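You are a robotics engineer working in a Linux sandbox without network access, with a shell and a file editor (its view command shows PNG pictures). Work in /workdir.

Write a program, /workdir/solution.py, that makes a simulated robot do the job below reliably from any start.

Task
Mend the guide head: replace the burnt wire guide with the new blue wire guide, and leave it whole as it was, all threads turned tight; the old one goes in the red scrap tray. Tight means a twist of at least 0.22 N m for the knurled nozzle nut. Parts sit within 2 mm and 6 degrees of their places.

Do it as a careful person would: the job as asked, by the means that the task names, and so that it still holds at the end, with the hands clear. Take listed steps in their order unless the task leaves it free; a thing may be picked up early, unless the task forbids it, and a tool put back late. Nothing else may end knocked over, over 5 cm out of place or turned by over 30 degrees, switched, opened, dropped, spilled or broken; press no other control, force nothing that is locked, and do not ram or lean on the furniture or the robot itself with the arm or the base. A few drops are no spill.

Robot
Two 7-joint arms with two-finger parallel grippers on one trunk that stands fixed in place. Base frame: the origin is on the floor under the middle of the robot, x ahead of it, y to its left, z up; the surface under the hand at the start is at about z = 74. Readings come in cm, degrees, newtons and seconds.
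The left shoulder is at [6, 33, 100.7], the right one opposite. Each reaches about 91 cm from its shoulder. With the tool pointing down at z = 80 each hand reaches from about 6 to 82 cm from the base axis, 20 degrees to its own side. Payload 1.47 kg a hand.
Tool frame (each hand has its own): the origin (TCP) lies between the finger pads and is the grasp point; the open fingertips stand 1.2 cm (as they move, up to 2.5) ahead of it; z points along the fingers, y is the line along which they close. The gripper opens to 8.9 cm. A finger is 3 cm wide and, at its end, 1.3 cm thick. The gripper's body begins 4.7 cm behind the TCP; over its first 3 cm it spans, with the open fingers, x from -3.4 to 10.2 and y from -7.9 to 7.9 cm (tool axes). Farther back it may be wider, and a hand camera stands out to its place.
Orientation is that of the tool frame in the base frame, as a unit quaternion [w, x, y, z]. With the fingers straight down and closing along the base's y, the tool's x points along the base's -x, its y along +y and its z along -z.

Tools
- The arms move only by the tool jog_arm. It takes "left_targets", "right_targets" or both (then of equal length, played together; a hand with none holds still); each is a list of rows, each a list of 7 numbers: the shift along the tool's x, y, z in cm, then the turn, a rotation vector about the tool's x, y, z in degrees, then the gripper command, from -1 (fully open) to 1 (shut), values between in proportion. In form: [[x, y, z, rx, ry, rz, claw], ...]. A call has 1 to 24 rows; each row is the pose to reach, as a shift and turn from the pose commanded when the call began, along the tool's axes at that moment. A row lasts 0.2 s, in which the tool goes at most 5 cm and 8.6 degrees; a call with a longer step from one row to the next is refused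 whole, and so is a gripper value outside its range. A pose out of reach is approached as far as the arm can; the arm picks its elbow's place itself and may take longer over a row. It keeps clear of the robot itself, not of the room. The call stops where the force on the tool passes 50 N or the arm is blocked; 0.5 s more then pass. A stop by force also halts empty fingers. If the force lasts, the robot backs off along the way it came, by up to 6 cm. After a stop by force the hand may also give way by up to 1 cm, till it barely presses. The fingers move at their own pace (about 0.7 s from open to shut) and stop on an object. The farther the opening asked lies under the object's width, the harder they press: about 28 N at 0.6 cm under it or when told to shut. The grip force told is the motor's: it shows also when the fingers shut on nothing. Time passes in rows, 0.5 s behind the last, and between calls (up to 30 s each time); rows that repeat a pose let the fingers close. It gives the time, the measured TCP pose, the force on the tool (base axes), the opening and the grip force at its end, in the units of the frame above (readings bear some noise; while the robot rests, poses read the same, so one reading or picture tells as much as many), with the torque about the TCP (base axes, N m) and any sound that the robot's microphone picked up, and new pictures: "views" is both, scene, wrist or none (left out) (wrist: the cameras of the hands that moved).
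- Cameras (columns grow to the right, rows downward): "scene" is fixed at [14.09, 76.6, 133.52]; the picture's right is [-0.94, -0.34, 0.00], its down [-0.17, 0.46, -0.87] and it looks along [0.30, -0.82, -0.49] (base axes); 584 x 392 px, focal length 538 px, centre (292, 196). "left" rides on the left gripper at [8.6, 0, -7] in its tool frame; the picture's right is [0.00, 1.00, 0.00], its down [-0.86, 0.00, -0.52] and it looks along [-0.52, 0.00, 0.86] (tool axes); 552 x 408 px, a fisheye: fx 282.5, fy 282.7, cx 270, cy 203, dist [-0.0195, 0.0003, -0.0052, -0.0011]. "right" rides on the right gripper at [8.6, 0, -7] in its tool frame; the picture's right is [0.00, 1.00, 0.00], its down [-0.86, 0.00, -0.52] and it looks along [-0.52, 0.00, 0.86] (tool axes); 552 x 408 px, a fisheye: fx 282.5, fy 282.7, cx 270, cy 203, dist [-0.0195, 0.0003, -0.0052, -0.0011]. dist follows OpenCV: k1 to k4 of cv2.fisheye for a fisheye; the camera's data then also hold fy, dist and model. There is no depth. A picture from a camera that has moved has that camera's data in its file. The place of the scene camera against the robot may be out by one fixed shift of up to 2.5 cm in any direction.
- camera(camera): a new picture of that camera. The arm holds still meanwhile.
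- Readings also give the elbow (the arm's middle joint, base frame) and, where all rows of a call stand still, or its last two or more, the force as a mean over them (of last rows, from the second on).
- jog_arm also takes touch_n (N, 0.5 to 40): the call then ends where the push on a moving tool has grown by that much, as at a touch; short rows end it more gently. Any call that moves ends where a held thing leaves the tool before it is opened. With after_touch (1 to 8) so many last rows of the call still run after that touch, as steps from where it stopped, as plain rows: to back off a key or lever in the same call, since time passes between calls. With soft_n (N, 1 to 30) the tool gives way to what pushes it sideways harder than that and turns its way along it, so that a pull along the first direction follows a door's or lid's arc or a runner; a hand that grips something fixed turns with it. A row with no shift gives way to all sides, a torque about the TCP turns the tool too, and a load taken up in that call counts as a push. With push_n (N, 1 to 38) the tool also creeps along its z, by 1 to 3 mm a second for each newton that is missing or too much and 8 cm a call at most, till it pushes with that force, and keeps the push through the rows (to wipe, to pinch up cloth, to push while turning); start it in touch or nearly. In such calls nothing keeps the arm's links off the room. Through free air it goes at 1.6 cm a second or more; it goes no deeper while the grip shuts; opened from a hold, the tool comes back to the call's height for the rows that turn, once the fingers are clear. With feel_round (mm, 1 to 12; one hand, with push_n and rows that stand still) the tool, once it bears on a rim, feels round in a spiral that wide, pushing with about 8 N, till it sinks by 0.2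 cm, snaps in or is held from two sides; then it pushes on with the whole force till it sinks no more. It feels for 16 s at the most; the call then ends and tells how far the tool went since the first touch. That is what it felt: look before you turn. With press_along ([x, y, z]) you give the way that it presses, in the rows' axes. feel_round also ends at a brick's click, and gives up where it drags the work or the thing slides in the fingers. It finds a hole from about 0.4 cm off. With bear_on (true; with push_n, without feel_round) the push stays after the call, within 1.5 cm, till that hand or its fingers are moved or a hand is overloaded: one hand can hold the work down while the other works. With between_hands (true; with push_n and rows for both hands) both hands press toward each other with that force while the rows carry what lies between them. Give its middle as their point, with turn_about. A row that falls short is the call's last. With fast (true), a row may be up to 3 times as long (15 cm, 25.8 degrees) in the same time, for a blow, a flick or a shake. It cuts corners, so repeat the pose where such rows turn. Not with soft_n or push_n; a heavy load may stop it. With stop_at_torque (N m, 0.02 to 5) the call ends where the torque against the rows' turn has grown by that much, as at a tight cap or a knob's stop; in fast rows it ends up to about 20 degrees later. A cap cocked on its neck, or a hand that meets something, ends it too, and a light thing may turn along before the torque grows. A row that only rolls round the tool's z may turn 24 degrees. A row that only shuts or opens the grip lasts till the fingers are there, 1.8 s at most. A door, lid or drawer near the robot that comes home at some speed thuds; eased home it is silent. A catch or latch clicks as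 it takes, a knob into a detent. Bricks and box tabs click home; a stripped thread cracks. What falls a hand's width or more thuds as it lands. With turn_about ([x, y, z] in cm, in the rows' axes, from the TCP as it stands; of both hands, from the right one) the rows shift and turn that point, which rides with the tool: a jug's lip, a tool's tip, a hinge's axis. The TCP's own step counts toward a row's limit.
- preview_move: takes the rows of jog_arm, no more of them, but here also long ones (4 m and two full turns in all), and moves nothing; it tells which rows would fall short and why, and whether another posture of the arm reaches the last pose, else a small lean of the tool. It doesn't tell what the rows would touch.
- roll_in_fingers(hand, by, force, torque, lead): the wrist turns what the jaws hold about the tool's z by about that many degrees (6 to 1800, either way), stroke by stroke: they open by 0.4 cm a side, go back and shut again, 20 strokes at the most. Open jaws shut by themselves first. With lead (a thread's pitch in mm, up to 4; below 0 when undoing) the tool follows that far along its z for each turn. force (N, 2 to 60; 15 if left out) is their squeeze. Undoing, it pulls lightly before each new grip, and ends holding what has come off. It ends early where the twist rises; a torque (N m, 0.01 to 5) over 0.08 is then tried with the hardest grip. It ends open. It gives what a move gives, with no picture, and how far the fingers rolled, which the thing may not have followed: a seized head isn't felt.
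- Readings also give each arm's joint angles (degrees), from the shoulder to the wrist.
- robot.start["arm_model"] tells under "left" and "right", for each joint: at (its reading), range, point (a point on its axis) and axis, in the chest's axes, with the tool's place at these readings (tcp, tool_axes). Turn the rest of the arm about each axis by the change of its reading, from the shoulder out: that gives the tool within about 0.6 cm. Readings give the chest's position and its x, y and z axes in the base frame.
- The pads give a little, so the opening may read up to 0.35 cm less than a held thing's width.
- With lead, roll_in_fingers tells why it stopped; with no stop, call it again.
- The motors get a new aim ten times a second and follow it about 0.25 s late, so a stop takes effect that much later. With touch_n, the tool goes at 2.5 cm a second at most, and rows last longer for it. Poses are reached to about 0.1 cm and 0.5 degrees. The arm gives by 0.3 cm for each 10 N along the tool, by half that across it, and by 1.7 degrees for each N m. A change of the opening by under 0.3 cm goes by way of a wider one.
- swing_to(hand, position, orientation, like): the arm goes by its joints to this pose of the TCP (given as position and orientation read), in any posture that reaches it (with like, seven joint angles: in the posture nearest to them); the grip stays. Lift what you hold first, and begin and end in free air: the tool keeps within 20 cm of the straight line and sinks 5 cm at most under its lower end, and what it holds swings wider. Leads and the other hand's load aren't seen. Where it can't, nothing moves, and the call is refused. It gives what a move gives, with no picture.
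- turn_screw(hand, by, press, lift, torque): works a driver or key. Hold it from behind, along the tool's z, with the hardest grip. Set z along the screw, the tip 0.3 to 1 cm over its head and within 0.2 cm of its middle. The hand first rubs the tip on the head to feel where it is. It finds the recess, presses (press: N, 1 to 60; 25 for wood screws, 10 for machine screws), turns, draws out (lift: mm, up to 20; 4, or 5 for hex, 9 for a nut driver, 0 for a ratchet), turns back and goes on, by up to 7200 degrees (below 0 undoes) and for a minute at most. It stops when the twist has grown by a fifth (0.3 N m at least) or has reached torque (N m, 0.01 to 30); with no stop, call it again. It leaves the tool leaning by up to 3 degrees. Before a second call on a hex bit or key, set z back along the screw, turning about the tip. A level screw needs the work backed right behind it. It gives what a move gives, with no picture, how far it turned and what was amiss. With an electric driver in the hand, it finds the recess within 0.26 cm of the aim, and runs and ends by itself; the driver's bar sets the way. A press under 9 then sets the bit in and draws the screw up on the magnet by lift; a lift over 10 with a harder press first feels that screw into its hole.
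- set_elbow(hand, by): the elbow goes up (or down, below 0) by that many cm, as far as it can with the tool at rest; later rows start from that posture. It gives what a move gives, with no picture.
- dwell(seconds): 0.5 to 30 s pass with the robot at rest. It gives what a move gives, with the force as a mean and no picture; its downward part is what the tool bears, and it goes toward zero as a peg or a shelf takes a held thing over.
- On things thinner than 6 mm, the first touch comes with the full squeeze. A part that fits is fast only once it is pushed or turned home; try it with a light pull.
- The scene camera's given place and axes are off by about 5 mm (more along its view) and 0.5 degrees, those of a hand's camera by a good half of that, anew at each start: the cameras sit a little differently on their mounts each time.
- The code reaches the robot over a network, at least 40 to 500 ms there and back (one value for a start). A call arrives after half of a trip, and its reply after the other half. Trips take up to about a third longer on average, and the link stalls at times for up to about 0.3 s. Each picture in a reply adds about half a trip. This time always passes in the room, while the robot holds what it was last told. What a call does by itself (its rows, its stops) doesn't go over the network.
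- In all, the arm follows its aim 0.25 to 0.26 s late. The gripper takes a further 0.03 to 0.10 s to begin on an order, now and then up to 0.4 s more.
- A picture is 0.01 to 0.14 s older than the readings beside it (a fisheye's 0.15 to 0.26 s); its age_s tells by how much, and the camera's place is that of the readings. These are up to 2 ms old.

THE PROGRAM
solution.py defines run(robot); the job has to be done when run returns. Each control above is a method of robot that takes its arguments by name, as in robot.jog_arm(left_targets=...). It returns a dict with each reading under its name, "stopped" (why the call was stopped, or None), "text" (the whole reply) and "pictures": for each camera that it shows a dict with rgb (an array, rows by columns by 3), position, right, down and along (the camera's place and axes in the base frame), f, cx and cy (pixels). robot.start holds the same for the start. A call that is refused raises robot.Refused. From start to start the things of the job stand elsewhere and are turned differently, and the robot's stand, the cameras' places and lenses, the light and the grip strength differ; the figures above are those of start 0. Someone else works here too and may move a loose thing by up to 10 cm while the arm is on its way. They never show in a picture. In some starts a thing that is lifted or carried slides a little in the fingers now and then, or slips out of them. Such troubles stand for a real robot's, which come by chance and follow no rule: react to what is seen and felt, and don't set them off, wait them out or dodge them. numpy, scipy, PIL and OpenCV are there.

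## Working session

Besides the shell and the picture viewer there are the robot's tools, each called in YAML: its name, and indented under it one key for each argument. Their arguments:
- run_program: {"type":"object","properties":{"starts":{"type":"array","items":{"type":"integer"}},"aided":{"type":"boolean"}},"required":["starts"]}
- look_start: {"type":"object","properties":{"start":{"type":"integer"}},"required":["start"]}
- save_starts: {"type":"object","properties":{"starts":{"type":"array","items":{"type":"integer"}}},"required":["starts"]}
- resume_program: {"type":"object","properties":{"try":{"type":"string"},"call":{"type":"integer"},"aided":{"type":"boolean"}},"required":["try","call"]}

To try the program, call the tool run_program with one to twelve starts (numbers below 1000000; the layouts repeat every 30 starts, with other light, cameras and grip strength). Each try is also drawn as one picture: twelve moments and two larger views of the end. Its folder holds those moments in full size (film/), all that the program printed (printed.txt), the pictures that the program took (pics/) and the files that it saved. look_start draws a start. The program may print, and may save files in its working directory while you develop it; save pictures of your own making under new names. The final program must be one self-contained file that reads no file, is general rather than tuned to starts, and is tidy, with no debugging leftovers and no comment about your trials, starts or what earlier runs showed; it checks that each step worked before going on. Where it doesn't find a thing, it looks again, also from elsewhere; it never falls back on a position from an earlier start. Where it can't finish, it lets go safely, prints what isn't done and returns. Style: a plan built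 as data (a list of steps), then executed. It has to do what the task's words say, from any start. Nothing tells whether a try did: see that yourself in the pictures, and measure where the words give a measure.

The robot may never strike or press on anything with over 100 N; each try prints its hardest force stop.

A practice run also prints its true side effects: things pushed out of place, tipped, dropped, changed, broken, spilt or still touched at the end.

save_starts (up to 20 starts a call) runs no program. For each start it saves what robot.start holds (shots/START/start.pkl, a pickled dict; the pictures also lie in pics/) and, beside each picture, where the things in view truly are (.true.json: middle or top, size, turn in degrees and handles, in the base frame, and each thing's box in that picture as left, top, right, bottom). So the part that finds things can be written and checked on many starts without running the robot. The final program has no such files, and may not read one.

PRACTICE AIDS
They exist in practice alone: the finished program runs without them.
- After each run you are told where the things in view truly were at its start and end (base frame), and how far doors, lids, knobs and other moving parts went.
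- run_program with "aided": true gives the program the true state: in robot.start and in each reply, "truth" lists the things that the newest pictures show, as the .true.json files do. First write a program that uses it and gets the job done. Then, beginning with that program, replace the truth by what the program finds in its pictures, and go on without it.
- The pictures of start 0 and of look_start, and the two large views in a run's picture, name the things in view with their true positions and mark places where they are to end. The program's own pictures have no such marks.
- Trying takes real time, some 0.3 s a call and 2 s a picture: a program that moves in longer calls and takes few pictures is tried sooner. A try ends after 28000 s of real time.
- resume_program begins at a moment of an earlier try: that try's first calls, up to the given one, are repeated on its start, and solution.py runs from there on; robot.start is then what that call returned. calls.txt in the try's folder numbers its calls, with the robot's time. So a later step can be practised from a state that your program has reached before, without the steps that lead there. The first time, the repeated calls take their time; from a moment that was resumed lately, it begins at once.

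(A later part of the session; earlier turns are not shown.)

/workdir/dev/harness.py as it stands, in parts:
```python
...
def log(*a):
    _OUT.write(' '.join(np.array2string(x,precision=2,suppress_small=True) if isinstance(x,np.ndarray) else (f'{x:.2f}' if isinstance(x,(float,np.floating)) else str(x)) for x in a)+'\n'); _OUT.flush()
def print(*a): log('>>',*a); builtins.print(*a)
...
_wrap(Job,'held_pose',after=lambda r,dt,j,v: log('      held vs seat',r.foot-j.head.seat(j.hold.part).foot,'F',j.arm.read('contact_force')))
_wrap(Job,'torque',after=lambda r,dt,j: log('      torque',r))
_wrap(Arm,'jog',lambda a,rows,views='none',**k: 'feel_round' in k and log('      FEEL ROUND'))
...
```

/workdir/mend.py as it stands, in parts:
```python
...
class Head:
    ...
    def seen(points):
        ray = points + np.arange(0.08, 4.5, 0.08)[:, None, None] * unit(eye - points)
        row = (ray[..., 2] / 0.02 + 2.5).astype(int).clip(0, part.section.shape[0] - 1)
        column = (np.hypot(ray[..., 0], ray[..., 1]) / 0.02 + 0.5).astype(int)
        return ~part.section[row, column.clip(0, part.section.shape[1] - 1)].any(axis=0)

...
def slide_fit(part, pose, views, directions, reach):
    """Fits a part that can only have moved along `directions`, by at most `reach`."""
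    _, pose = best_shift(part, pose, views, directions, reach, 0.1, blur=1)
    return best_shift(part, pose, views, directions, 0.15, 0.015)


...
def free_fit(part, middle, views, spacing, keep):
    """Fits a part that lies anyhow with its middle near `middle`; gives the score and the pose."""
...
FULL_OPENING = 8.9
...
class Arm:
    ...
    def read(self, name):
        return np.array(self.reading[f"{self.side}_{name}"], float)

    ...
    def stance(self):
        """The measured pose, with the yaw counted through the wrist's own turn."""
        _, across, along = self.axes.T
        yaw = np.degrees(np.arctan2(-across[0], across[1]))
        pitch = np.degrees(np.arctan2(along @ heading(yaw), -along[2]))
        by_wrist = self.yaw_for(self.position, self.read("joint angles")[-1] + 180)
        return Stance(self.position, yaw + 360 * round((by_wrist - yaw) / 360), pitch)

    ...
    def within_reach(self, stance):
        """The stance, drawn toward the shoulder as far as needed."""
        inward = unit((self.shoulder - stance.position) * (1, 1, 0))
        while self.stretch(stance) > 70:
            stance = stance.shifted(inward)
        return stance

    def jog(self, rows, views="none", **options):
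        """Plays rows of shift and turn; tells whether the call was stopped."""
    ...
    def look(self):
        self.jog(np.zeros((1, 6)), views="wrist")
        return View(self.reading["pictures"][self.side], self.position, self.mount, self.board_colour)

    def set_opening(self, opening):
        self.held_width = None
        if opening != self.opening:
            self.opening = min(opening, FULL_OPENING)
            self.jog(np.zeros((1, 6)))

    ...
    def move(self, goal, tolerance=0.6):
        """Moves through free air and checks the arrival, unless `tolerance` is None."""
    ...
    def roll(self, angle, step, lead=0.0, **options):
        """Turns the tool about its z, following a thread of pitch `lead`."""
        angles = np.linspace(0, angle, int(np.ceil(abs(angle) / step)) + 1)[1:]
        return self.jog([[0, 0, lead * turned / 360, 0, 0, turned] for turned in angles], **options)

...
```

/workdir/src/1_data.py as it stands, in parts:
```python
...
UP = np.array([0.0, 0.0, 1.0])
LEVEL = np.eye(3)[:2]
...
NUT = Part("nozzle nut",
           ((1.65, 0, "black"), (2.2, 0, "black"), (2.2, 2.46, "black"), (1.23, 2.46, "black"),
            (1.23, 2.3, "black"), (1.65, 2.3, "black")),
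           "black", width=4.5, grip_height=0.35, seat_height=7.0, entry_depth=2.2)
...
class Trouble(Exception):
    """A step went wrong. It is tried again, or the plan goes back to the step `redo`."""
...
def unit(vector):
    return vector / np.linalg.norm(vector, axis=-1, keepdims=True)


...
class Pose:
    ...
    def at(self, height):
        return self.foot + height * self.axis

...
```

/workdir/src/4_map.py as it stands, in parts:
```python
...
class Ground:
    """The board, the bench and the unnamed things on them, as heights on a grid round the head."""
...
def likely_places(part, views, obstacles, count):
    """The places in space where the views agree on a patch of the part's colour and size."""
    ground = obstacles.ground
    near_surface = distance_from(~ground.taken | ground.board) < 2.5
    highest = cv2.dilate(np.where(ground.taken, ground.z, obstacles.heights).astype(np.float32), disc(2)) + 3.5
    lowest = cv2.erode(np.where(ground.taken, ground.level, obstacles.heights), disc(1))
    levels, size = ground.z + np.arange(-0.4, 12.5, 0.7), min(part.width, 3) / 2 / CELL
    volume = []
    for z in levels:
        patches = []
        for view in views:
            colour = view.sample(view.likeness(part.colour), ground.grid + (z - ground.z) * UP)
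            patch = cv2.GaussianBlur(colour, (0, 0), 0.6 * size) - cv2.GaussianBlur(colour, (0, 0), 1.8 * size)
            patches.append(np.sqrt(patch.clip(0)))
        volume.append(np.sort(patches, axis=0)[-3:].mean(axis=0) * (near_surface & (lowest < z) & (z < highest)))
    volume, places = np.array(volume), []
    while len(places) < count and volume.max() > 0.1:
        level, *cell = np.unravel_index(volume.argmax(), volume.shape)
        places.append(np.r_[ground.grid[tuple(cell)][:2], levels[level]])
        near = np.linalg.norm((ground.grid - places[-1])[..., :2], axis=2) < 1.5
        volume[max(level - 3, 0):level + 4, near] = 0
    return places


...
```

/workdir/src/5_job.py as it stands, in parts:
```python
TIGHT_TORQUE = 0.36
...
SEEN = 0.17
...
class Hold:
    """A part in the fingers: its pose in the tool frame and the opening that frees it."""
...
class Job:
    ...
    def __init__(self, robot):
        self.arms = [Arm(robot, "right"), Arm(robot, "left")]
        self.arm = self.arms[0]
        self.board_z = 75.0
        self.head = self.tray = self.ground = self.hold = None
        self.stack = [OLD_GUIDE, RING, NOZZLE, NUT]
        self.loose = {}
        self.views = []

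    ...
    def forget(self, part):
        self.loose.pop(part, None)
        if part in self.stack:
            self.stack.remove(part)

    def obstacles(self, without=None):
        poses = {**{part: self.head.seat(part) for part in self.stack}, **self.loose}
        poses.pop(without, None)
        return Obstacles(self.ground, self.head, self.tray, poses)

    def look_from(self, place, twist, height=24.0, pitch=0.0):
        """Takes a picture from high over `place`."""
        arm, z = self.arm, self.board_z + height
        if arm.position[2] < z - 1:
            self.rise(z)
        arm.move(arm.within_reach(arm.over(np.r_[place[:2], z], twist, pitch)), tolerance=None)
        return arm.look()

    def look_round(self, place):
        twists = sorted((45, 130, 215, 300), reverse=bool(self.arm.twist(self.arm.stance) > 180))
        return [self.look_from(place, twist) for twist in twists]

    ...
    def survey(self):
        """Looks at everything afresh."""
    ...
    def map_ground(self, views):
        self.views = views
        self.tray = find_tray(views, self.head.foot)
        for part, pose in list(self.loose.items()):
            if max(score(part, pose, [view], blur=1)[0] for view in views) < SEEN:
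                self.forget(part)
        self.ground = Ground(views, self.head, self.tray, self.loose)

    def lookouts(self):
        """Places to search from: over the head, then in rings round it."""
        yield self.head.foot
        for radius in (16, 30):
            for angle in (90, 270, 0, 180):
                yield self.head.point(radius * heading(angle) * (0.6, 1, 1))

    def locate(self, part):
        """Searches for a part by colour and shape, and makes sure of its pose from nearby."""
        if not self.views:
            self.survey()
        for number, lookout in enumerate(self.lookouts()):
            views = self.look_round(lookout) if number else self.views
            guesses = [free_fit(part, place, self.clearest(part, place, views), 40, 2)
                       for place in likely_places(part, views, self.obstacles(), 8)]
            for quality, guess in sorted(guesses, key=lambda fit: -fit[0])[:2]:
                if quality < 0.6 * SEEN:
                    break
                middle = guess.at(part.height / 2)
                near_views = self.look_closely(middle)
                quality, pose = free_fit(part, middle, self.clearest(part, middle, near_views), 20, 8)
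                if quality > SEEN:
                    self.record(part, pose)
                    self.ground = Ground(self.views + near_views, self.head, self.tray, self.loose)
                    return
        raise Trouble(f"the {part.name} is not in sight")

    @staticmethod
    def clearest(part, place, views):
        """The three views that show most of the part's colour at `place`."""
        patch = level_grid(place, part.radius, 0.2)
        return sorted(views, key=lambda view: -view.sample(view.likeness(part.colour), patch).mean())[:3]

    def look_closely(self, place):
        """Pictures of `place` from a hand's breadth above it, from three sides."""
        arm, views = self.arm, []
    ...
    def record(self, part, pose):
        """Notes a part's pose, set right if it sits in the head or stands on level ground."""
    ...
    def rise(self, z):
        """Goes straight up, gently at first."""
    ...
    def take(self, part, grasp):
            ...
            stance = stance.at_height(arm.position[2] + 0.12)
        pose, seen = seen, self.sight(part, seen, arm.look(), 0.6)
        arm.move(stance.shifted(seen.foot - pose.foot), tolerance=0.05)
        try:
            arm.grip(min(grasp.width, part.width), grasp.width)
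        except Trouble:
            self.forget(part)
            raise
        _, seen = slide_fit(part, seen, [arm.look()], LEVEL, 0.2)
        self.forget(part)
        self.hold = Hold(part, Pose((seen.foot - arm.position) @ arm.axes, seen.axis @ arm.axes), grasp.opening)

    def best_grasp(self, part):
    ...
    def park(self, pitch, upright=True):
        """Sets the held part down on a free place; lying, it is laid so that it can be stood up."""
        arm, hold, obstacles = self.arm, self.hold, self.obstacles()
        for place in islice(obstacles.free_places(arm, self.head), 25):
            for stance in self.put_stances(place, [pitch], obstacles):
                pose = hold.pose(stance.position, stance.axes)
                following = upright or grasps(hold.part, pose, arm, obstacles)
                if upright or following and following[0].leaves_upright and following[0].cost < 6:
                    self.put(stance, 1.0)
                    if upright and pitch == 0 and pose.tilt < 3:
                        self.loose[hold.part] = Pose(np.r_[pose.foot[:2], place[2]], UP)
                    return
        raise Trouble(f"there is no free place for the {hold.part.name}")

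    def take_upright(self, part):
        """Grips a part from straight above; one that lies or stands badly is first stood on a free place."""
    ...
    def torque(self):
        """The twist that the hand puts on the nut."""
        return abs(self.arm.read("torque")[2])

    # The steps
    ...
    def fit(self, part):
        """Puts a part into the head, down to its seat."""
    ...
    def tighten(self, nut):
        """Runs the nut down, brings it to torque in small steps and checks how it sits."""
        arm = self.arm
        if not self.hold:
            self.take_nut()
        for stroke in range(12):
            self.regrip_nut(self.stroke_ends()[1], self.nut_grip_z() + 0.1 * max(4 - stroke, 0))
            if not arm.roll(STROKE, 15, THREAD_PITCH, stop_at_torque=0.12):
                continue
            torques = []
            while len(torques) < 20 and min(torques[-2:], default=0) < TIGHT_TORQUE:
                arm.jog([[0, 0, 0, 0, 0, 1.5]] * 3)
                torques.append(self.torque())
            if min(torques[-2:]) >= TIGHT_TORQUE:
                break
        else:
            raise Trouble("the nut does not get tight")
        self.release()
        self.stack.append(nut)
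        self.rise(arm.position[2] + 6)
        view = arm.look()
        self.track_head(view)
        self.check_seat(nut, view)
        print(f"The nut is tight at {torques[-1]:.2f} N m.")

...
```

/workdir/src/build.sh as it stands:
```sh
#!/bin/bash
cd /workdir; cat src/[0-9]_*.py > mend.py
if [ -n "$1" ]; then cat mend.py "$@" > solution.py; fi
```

```bash
cd /workdir && python3 - <<'E'
s=open('src/5_job.py').read()
def rep(a,b):
    global s
    assert s.count(a)==1,(s.count(a),a); s=s.replace(a,b)
rep('''        _, seen = slide_fit(part, seen, [arm.look()], LEVEL, 0.2)
        self.forget(part)
        self.hold = Hold(part, Pose((seen.foot - arm.position) @ arm.axes, seen.axis @ arm.axes), grasp.opening)
''','''        self.forget(part)
        foot, axis = (seen.foot - arm.position) @ arm.axes, seen.axis @ arm.axes
        self.hold = Hold(part, Pose(foot * (1, 0, 1), unit(axis * (1, 0, 1))), grasp.opening)
''')
a=s.index('    def locate(self'); b=s.index('    @staticmethod')
s=s[:a]+'''    def locate(self, part):
        """Searches for a part by colour and shape, and makes sure of its pose from nearby."""
        if not self.views:
            self.survey()
        for number, lookout in enumerate(self.lookouts()):
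            views, guesses = self.look_round(lookout) if number else self.views, []
            for place in likely_places(part, views, self.obstacles(), 8):
                guesses.append(free_fit(part, place, self.clearest(part, place, views), 40, 2))
                if guesses[-1][0] > 1.6 * SEEN:
                    break
            for quality, guess in sorted(guesses, key=lambda fit: -fit[0])[:2]:
                near_views = quality > 0.6 * SEEN and self.examine(part, guess.at(part.height / 2))
                if near_views:
                    self.ground = Ground(self.views + near_views, self.head, self.tray, self.loose)
                    return
        raise Trouble(f"the {part.name} is not in sight")

    def examine(self, part, middle):
        """Records the part if near views show it at about `middle`, and then returns these views."""
        views = self.look_closely(middle)
        quality, pose = free_fit(part, middle, views, 20, 8)
        if quality < SEEN:
            return []
        self.record(part, pose)
        return views

'''+s[b:]
rep('''                    if upright and pitch == 0 and pose.tilt < 3:
                        self.loose[hold.part] = Pose(np.r_[pose.foot[:2], place[2]], UP)
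                    return
''','''                    if upright and pitch == 0 and pose.tilt < 3:
                        self.loose[hold.part] = Pose(np.r_[pose.foot[:2], place[2]], UP)
                    else:
                        self.examine(hold.part, pose.at(hold.part.height / 2))
                    return
''')
rep('''            self.rise(z)
        arm.move(arm.within_reach(arm.over''','''            self.rise(z)
        arm.set_opening(FULL_OPENING)
        arm.move(arm.within_reach(arm.over''')
rep('''        arm = self.arm
        arm.set_opening(NUT.width + 1.2)
''','''        arm = self.arm
        if abs(arm.stance.yaw - yaw) < 10:
            return
        arm.set_opening(NUT.width + 1.2)
''')
rep('''        """The twist that the hand puts on the nut."""
        return abs(self.arm.read("torque")[2])
''','''        """The twist that the hand puts on the nut, as the mean of several readings."""
        readings = []
        for _ in range(4):
            self.arm.jog(np.zeros((2, 6)))
            readings.append(self.arm.read("torque")[2])
        return abs(np.mean(readings))
''')
rep('''            torques = []
            while len(torques) < 20 and min(torques[-2:], default=0) < TIGHT_TORQUE:
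                arm.jog([[0, 0, 0, 0, 0, 1.5]] * 3)
                torques.append(self.torque())
            if min(torques[-2:]) >= TIGHT_TORQUE:
                break
''','''            for _ in range(12):
                torque = self.torque()
                if torque >= TIGHT_TORQUE:
                    break
                arm.roll(np.clip((TIGHT_TORQUE - torque) / 0.05, 1.5, 3), 1)
            if torque >= TIGHT_TORQUE:
                break
''')
rep('torques[-1]:.2f','torque:.2f')
open('src/5_job.py','w').write(s)
s=open('src/4_map.py').read()
rep('''axis=2) < 1.5
        volume[max(level - 3, 0):level + 4, near] = 0''','''axis=2) < 0.8 + part.radius
        volume[max(level - 4, 0):level + 5, near] = 0''')
open('src/4_map.py','w').write(s)
s=open('dev/harness.py').read()
rep("log('      torque',r))","log('      torque',r,[c[2][j.arm.side+'_torque'][2] for c in _P.calls[-4:]],'yaw',j.arm.stance.yaw))")
open('dev/harness.py','w').write(s)
E
src/build.sh dev/harness.py; cat > sm.py <<'E'
import sys,re,glob
run=sys.argv[1]
for d in sorted(glob.glob(f'runs/{run}_start*')):
    T=open(d+'/out.txt').read().split('\n'); print('==',d, 'left' if any('take left' in l for l in T) else 'right')
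    for l in T:
        q=re.search(r'slide \w+ 2 .* q ([\d.]+)',l)
        if l.startswith('>>') or 'FEEL' in l or 'FORCE' in l or 'short' in l or 'Error' in l or 'free 20' in l or (q and float(q[1])<0.26) or ('take' in l and ('pitch 0' not in l or 'True' not in l)) or ('put [' in l and 'pitch 0.00' not in l) or 'DROP' in l: print(l[:170])
    print('   torque',[l.split()[1] for l in T if 'torque' in l and '>>' not in l])
E
```

```text
(no output)
```

run_program:
  starts: [3,7,18,20]
  aided: true

```text
start 3: the program ran to its end; ended at 941 s after 524 calls; force stops 0; side effects: none; picture: runs/017_start3/film.png
truly, at the start (base frame, cm): blue wire guide middle [68.6, 3.1, 76.4], turned -23.0 degrees; jet nozzle middle [67.2, -6.4, 85.3], turned -45.0 degrees; knurled nozzle nut middle [67.2, -6.4, 83.3], turned -45.0 degrees; red scrap tray top [81.7, 2.0, 75.4], turned -57.0 degrees
truly, at the end (base frame, cm): blue wire guide middle [67.1, -6.3, 82.8], turned -31.0 degrees; jet nozzle middle [67.2, -6.3, 85.3], turned -83.0 degrees; knurled nozzle nut middle [67.2, -6.4, 83.3], turned -172.0 degrees; burnt wire guide middle [80.6, 1.4, 76.4], turned 164.0 degrees; red scrap tray top [81.7, 2.0, 75.4], turned -57.0 degrees; guide head middle [67.2, -6.4, 78.9], turned -45.0 degrees; guide kit board middle [70.0, -3.5, 75.4], turned -45.0 degrees; red scrap tray middle [81.7, 2.0, 76.2], turned -57.0 degrees
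set aside retaining ring: the part slipped out
set aside retaining ring: something holds the hand down
fit nozzle nut: the part slipped out
fit nozzle nut: something holds the hand down
The nut is tight at 0.39 N m.
Done: the new guide is in the head and the burnt one in the tray.

start 7: the program ran to its end; ended at 748 s after 415 calls; force stops 0; side effects: none; picture: runs/017_start7/film.png
truly, at the start (base frame, cm): blue wire guide middle [58.8, -2.9, 76.4], turned -172.0 degrees; jet nozzle middle [43.0, 13.0, 85.3], turned -90.0 degrees; knurled nozzle nut middle [43.0, 13.0, 83.3], turned -90.0 degrees; red scrap tray top [44.9, -1.6, 75.4], turned -132.0 degrees; red scrap tray middle [44.9, -1.6, 76.2], turned -132.0 degrees; guide head middle [43.0, 13.0, 78.9], turned -90.0 degrees; guide kit board middle [47.0, 13.0, 75.4], turned -90.0 degrees; blue parts case middle [39.0, -36.0, 74.8], turned -8.0 degrees; red parts case middle [53.0, -35.5, 74.8], turned 7.0 degrees
truly, at the end (base frame, cm): jet nozzle middle [43.0, 13.1, 85.3], turned -92.0 degrees; knurled nozzle nut middle [43.0, 13.0, 83.3], turned 85.0 degrees; burnt wire guide middle [45.0, -1.9, 76.8], turned 34.0 degrees; red scrap tray top [44.9, -1.6, 75.4], turned -132.0 degrees; guide head middle [43.0, 13.0, 78.9], turned -90.0 degrees; guide kit board middle [47.0, 13.0, 75.4], turned -90.0 degrees; red scrap tray middle [44.9, -1.6, 76.2], turned -132.0 degrees; brown mailer left front ear middle [35.1, -54.9, 74.1], turned to -0.0 degrees (shut 90.0, open 0.0); blue parts case middle [39.0, -36.0, 74.8], turned -8.0 degrees; brown mailer left inner wall middle [43.1, -47.6, 74.1], turned to 0.0 degrees (shut 90.0, open 0.0); brown mailer left wall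 top middle [43.1, -50.7, 74.1], turned to 0.0 degrees (shut 90.0, open 0.0); brown mailer left outer wall middle [43.1, -54.0, 74.1], turned to -0.0 degrees (shut 90.0, open 0.0); guide head leaflet middle [79.5, 22.2, 87.3], turned -74.0 degrees; brown mailer front wall middle [35.0, -66.0, 74.1], turned to -0.0 degrees (shut 90.0, open 0.0); brown mailer left back ear middle [51.1, -54.9, 74.1], turned to 0.0 degrees (shut 90.0, open 0.0); red parts case middle [53.0, -35.5, 74.8], turned 7.0 degrees
truly, parts that move: brown mailer left front ear turns from 90 (shut) to 0 (open) degrees: -0 at the start, -0 to -0 on the way, -0 at the end; brown mailer left inner wall turns from 90 (shut) to 0 (open) degrees: 0 at the start, 0 to 0 on the way, 0 at the end; brown mailer left wall top turns from 90 (shut) to 0 (open) degrees: 0 at the start, 0 to 0 on the way, 0 at the end; brown mailer left outer wall turns from 90 (shut) to 0 (open) degrees: -0 at the start, -0 to -0 on the way, -0 at the end; brown mailer front wall turns from 90 (shut) to 0 (open) degrees: -0 at the start, -0 to -0 on the way, -0 at the end; brown mailer left back ear turns from 90 (shut) to 0 (open) degrees: 0 at the start, 0 to 0 on the way, 0 at the end; brown mailer left lid wing turns from 90 (shut) to 0 (open) degrees: 0 at the start, 0 to 0 on the way, 0 at the end; brown mailer back wall turns from 90 (shut) to 0 (open) degrees: -0 at the start, -0 to -0 on the way, -0 at the end
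The nut is tight at 0.38 N m.
Done: the new guide is in the head and the burnt one in the tray.

start 18: the program ran to its end; ended at 799 s after 415 calls; force stops 0; side effects: none; picture: runs/017_start18/film.png
truly, at the start (base frame, cm): blue wire guide middle [24.9, 15.7, 76.4], turned 64.0 degrees; jet nozzle middle [33.0, 18.0, 85.3], turned -90.0 degrees; knurled nozzle nut middle [33.0, 18.0, 83.3], turned -90.0 degrees; red scrap tray top [47.0, 17.1, 75.4], turned -89.0 degrees; guide head middle [33.0, 18.0, 78.9], turned -90.0 degrees; red scrap tray middle [47.0, 17.1, 76.2], turned -89.0 degrees; guide kit board middle [37.0, 18.0, 75.4], turned -90.0 degrees
truly, at the end (base frame, cm): jet nozzle middle [33.0, 18.0, 85.3], turned -90.0 degrees; knurled nozzle nut middle [33.0, 18.0, 83.3], turned 121.0 degrees; burnt wire guide middle [47.4, 17.0, 76.8], turned -111.0 degrees; red scrap tray top [47.0, 17.1, 75.4], turned -89.0 degrees; guide head middle [33.0, 18.0, 78.9], turned -90.0 degrees; guide kit board middle [37.0, 18.0, 75.4], turned -90.0 degrees; red scrap tray middle [47.0, 17.1, 76.2], turned -89.0 degrees; brown mailer left wall top middle [33.1, -45.8, 74.1], turned to 0.0 degrees (shut 90.0, open 0.0); brown mailer left inner wall middle [33.1, -42.6, 74.1], turned to 0.0 degrees (shut 90.0, open 0.0); brown mailer left front ear middle [25.1, -50.0, 74.1], turned to -0.0 degrees (shut 90.0, open 0.0); brown mailer left outer wall middle [33.1, -49.0, 74.1], turned to -0.0 degrees (shut 90.0, open 0.0); blue parts case middle [29.0, -31.0, 74.8], turned -8.0 degrees; brown mailer left back ear middle [41.1, -49.9, 74.1], turned to 0.0 degrees (shut 90.0, open 0.0); brown mailer front wall middle [25.0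, -61.0, 74.1], turned to -0.0 degrees (shut 90.0, open 0.0); brown mailer middle [33.1, -61.0, 74.1], turned -90.0 degrees; red parts case middle [43.0, -30.5, 74.8], turned 7.0 degrees
truly, parts that move: brown mailer left wall top turns from 90 (shut) to 0 (open) degrees: 0 at the start, 0 to 0 on the way, 0 at the end; brown mailer left inner wall turns from 90 (shut) to 0 (open) degrees: 0 at the start, 0 to 0 on the way, 0 at the end; brown mailer left front ear turns from 90 (shut) to 0 (open) degrees: -0 at the start, -0 to -0 on the way, -0 at the end; brown mailer left outer wall turns from 90 (shut) to 0 (open) degrees: -0 at the start, -0 to -0 on the way, -0 at the end; brown mailer left back ear turns from 90 (shut) to 0 (open) degrees: 0 at the start, 0 to 0 on the way, 0 at the end; brown mailer front wall turns from 90 (shut) to 0 (open) degrees: -0 at the start, -0 to -0 on the way, -0 at the end; brown mailer back wall turns from 90 (shut) to 0 (open) degrees: -0 at the start, -0 to -0 on the way, -0 at the end; brown mailer left lid wing turns from 90 (shut) to 0 (open) degrees: 0 at the start, 0 to 0 on the way, 0 at the end
The nut is tight at 0.40 N m.
Done: the new guide is in the head and the burnt one in the tray.

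start 20: the program ran to its end; ended at 715 s after 393 calls; force stops 0; side effects: none; picture: runs/017_start20/film.png
truly, at the start (base frame, cm): blue wire guide middle [67.4, 3.3, 76.4], turned 34.0 degrees; jet nozzle middle [53.0, 8.0, 85.3], turned -90.0 degrees; knurled nozzle nut middle [53.0, 8.0, 83.3], turned -90.0 degrees; red scrap tray top [51.0, -9.0, 75.4], turned -90.0 degrees; red scrap tray middle [51.0, -9.0, 76.2], turned -90.0 degrees; guide head middle [53.0, 8.0, 78.9], turned -90.0 degrees; guide kit board middle [57.0, 8.0, 75.4], turned -90.0 degrees; blue parts case middle [49.0, -41.0, 74.8], turned -8.0 degrees
truly, at the end (base frame, cm): jet nozzle middle [53.0, 8.0, 85.3], turned -91.0 degrees; knurled nozzle nut middle [53.0, 8.0, 83.3], turned 113.0 degrees; burnt wire guide middle [51.0, -9.1, 76.8], turned -104.0 degrees; red scrap tray top [51.0, -9.0, 75.4], turned -90.0 degrees; guide head middle [53.0, 8.0, 78.9], turned -90.0 degrees; guide kit board middle [57.0, 8.0, 75.4], turned -90.0 degrees; red scrap tray middle [51.0, -9.0, 76.2], turned -90.0 degrees; guide head leaflet middle [89.5, 1.9, 87.3], turned -74.0 degrees; blue parts case middle [49.0, -41.0, 74.8], turned -8.0 degrees; brown mailer left front ear middle [45.1, -60.0, 74.1], turned to -0.0 degrees (shut 90.0, open 0.0); brown mailer left inner wall middle [53.1, -52.6, 74.1], turned to 0.0 degrees (shut 90.0, open 0.0)
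truly, parts that move: brown mailer left front ear turns from 90 (shut) to 0 (open) degrees: -0 at the start, -0 to -0 on the way, -0 at the end; brown mailer left inner wall turns from 90 (shut) to 0 (open) degrees: 0 at the start, 0 to 0 on the way, 0 at the end
The nut is tight at 0.40 N m.
Done: the new guide is in the head and the burnt one in the tray.
```

```bash
cd /workdir && python3 sm.py 017
```

```text
== runs/017_start18 left
    [31] free 20 q 0.39 at [24.91 15.71 76.41] tilt 1 err [0.01 0.01 0.01] true tilt 0 dt 8.04
    [42] slide nut 2 0.60 q 0.25 moved [0.05 0.02 0.  ] err [-0.    0.01 -0.08] true tilt 0
  [165] put [47.05 17.02 79.63] twist 20.10 pitch 5.00
  [172] take left [24.82 15.69 79.06] twist 50.16 pitch -25 put -25.00 True open 3.60 cost 1.84
  [189] put [42.94 36.41 79.05] twist 50.15 pitch -25.00
    [211] free 20 q 0.40 at [42.94 36.54 76.44] tilt 0 err [0.04 0.04 0.04] true tilt 0 dt 7.12
      FEEL ROUND
>> The nut is tight at 0.40 N m.
>> Done: the new guide is in the head and the burnt one in the tray.
   torque ['0.20', '0.40']
== runs/017_start20 left
    [30] free 20 q 0.44 at [67.4   3.28 76.49] tilt 0 err [-0.   -0.02  0.09] true tilt 0 dt 7.01
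>> The nut is tight at 0.40 N m.
>> Done: the new guide is in the head and the burnt one in the tray.
   torque ['0.16', '0.14', '0.21', '0.32', '0.40']
== runs/017_start3 right
    [32] free 20 q 0.45 at [68.58  3.11 76.54] tilt 1 err [-0.02  0.01  0.14] true tilt 0 dt 7.14
    [45] slide nut 2 0.60 q 0.22 moved [0.   0.01 0.  ] err [-0.01  0.07 -0.02] true tilt 0
>> set aside retaining ring: the part slipped out
>> set aside retaining ring: something holds the hand down
    [181] free 20 q 0.63 at [54.65 -3.74 75.57] tilt 1 err [-0.05  0.06  0.07] true tilt 0 dt 7.14
   short 198 s far as the arm can: row 5 (row 5: the arm is stretched; short by 0.9 cm and 6.0 degrees)
   short 199 s far as the arm can: row 2 (row 2: the arm is stretched; short by 0.7 cm and 4.0 degrees)
   short 200 s far as the arm can: row 1 (row 1: the arm is stretched; short by 0.4 cm and 2.0 degrees)
   short 201 s far as the arm can: row 2 (row 2: the arm is stretched; short by 0.6 cm and 4.0 degrees)
   short 202 s far as the arm can: row 3 (row 3: the arm is stretched; short by 0.7 cm and 4.0 degrees)
  [204] put [80.46  1.29 79.46] twist 169.82 pitch -30.00
  [211] take right [68.52  2.93 79.44] twist 139.90 pitch -5 put -5.00 True open 2.90 cost -1.53
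  [223] put [52.87  8.68 79.45] twist 139.88 pitch -5.00
    [245] free 20 q 0.37 at [52.92  8.81 76.53] tilt 1 err [0.02 0.01 0.13] true tilt 0 dt 7.05
>> fit nozzle nut: the part slipped out
>> fit nozzle nut: something holds the hand down
    [413] free 20 q 0.43 at [57.59  2.39 76.34] tilt 1 err [-0.01 -0.01  0.04] true tilt 0 dt 9.72
>> The nut is tight at 0.39 N m.
>> Done: the new guide is in the head and the burnt one in the tray.
   torque ['0.08', '0.17', '0.19', '0.16', '0.26', '0.39']
== runs/017_start7 left
   short 20 far as the arm can: row 14 (row 14: the arm is stretched; short by 0.9 cm and 1.0 degrees)
   short 21 s far as the arm can: row 1 (row 1: the arm is stretched; short by 0.4 cm and 0.0 degrees)
   short 24 far as the arm can: row 12 (row 12: the arm is stretched; short by 0.3 cm and 4.0 degrees)
    [32] free 20 q 0.11 at [ 41.53 -34.39  76.19] tilt 100 err [-17.27 -31.49  -0.21] true tilt 0 dt 6.14
    [44] free 20 q 0.45 at [58.82 -2.87 76.48] tilt 0 err [0.02 0.03 0.08] true tilt 0 dt 6.84
>> The nut is tight at 0.38 N m.
>> Done: the new guide is in the head and the burnt one in the tray.
   torque ['0.01', '0.05', '0.01', '0.33', '0.38']
```

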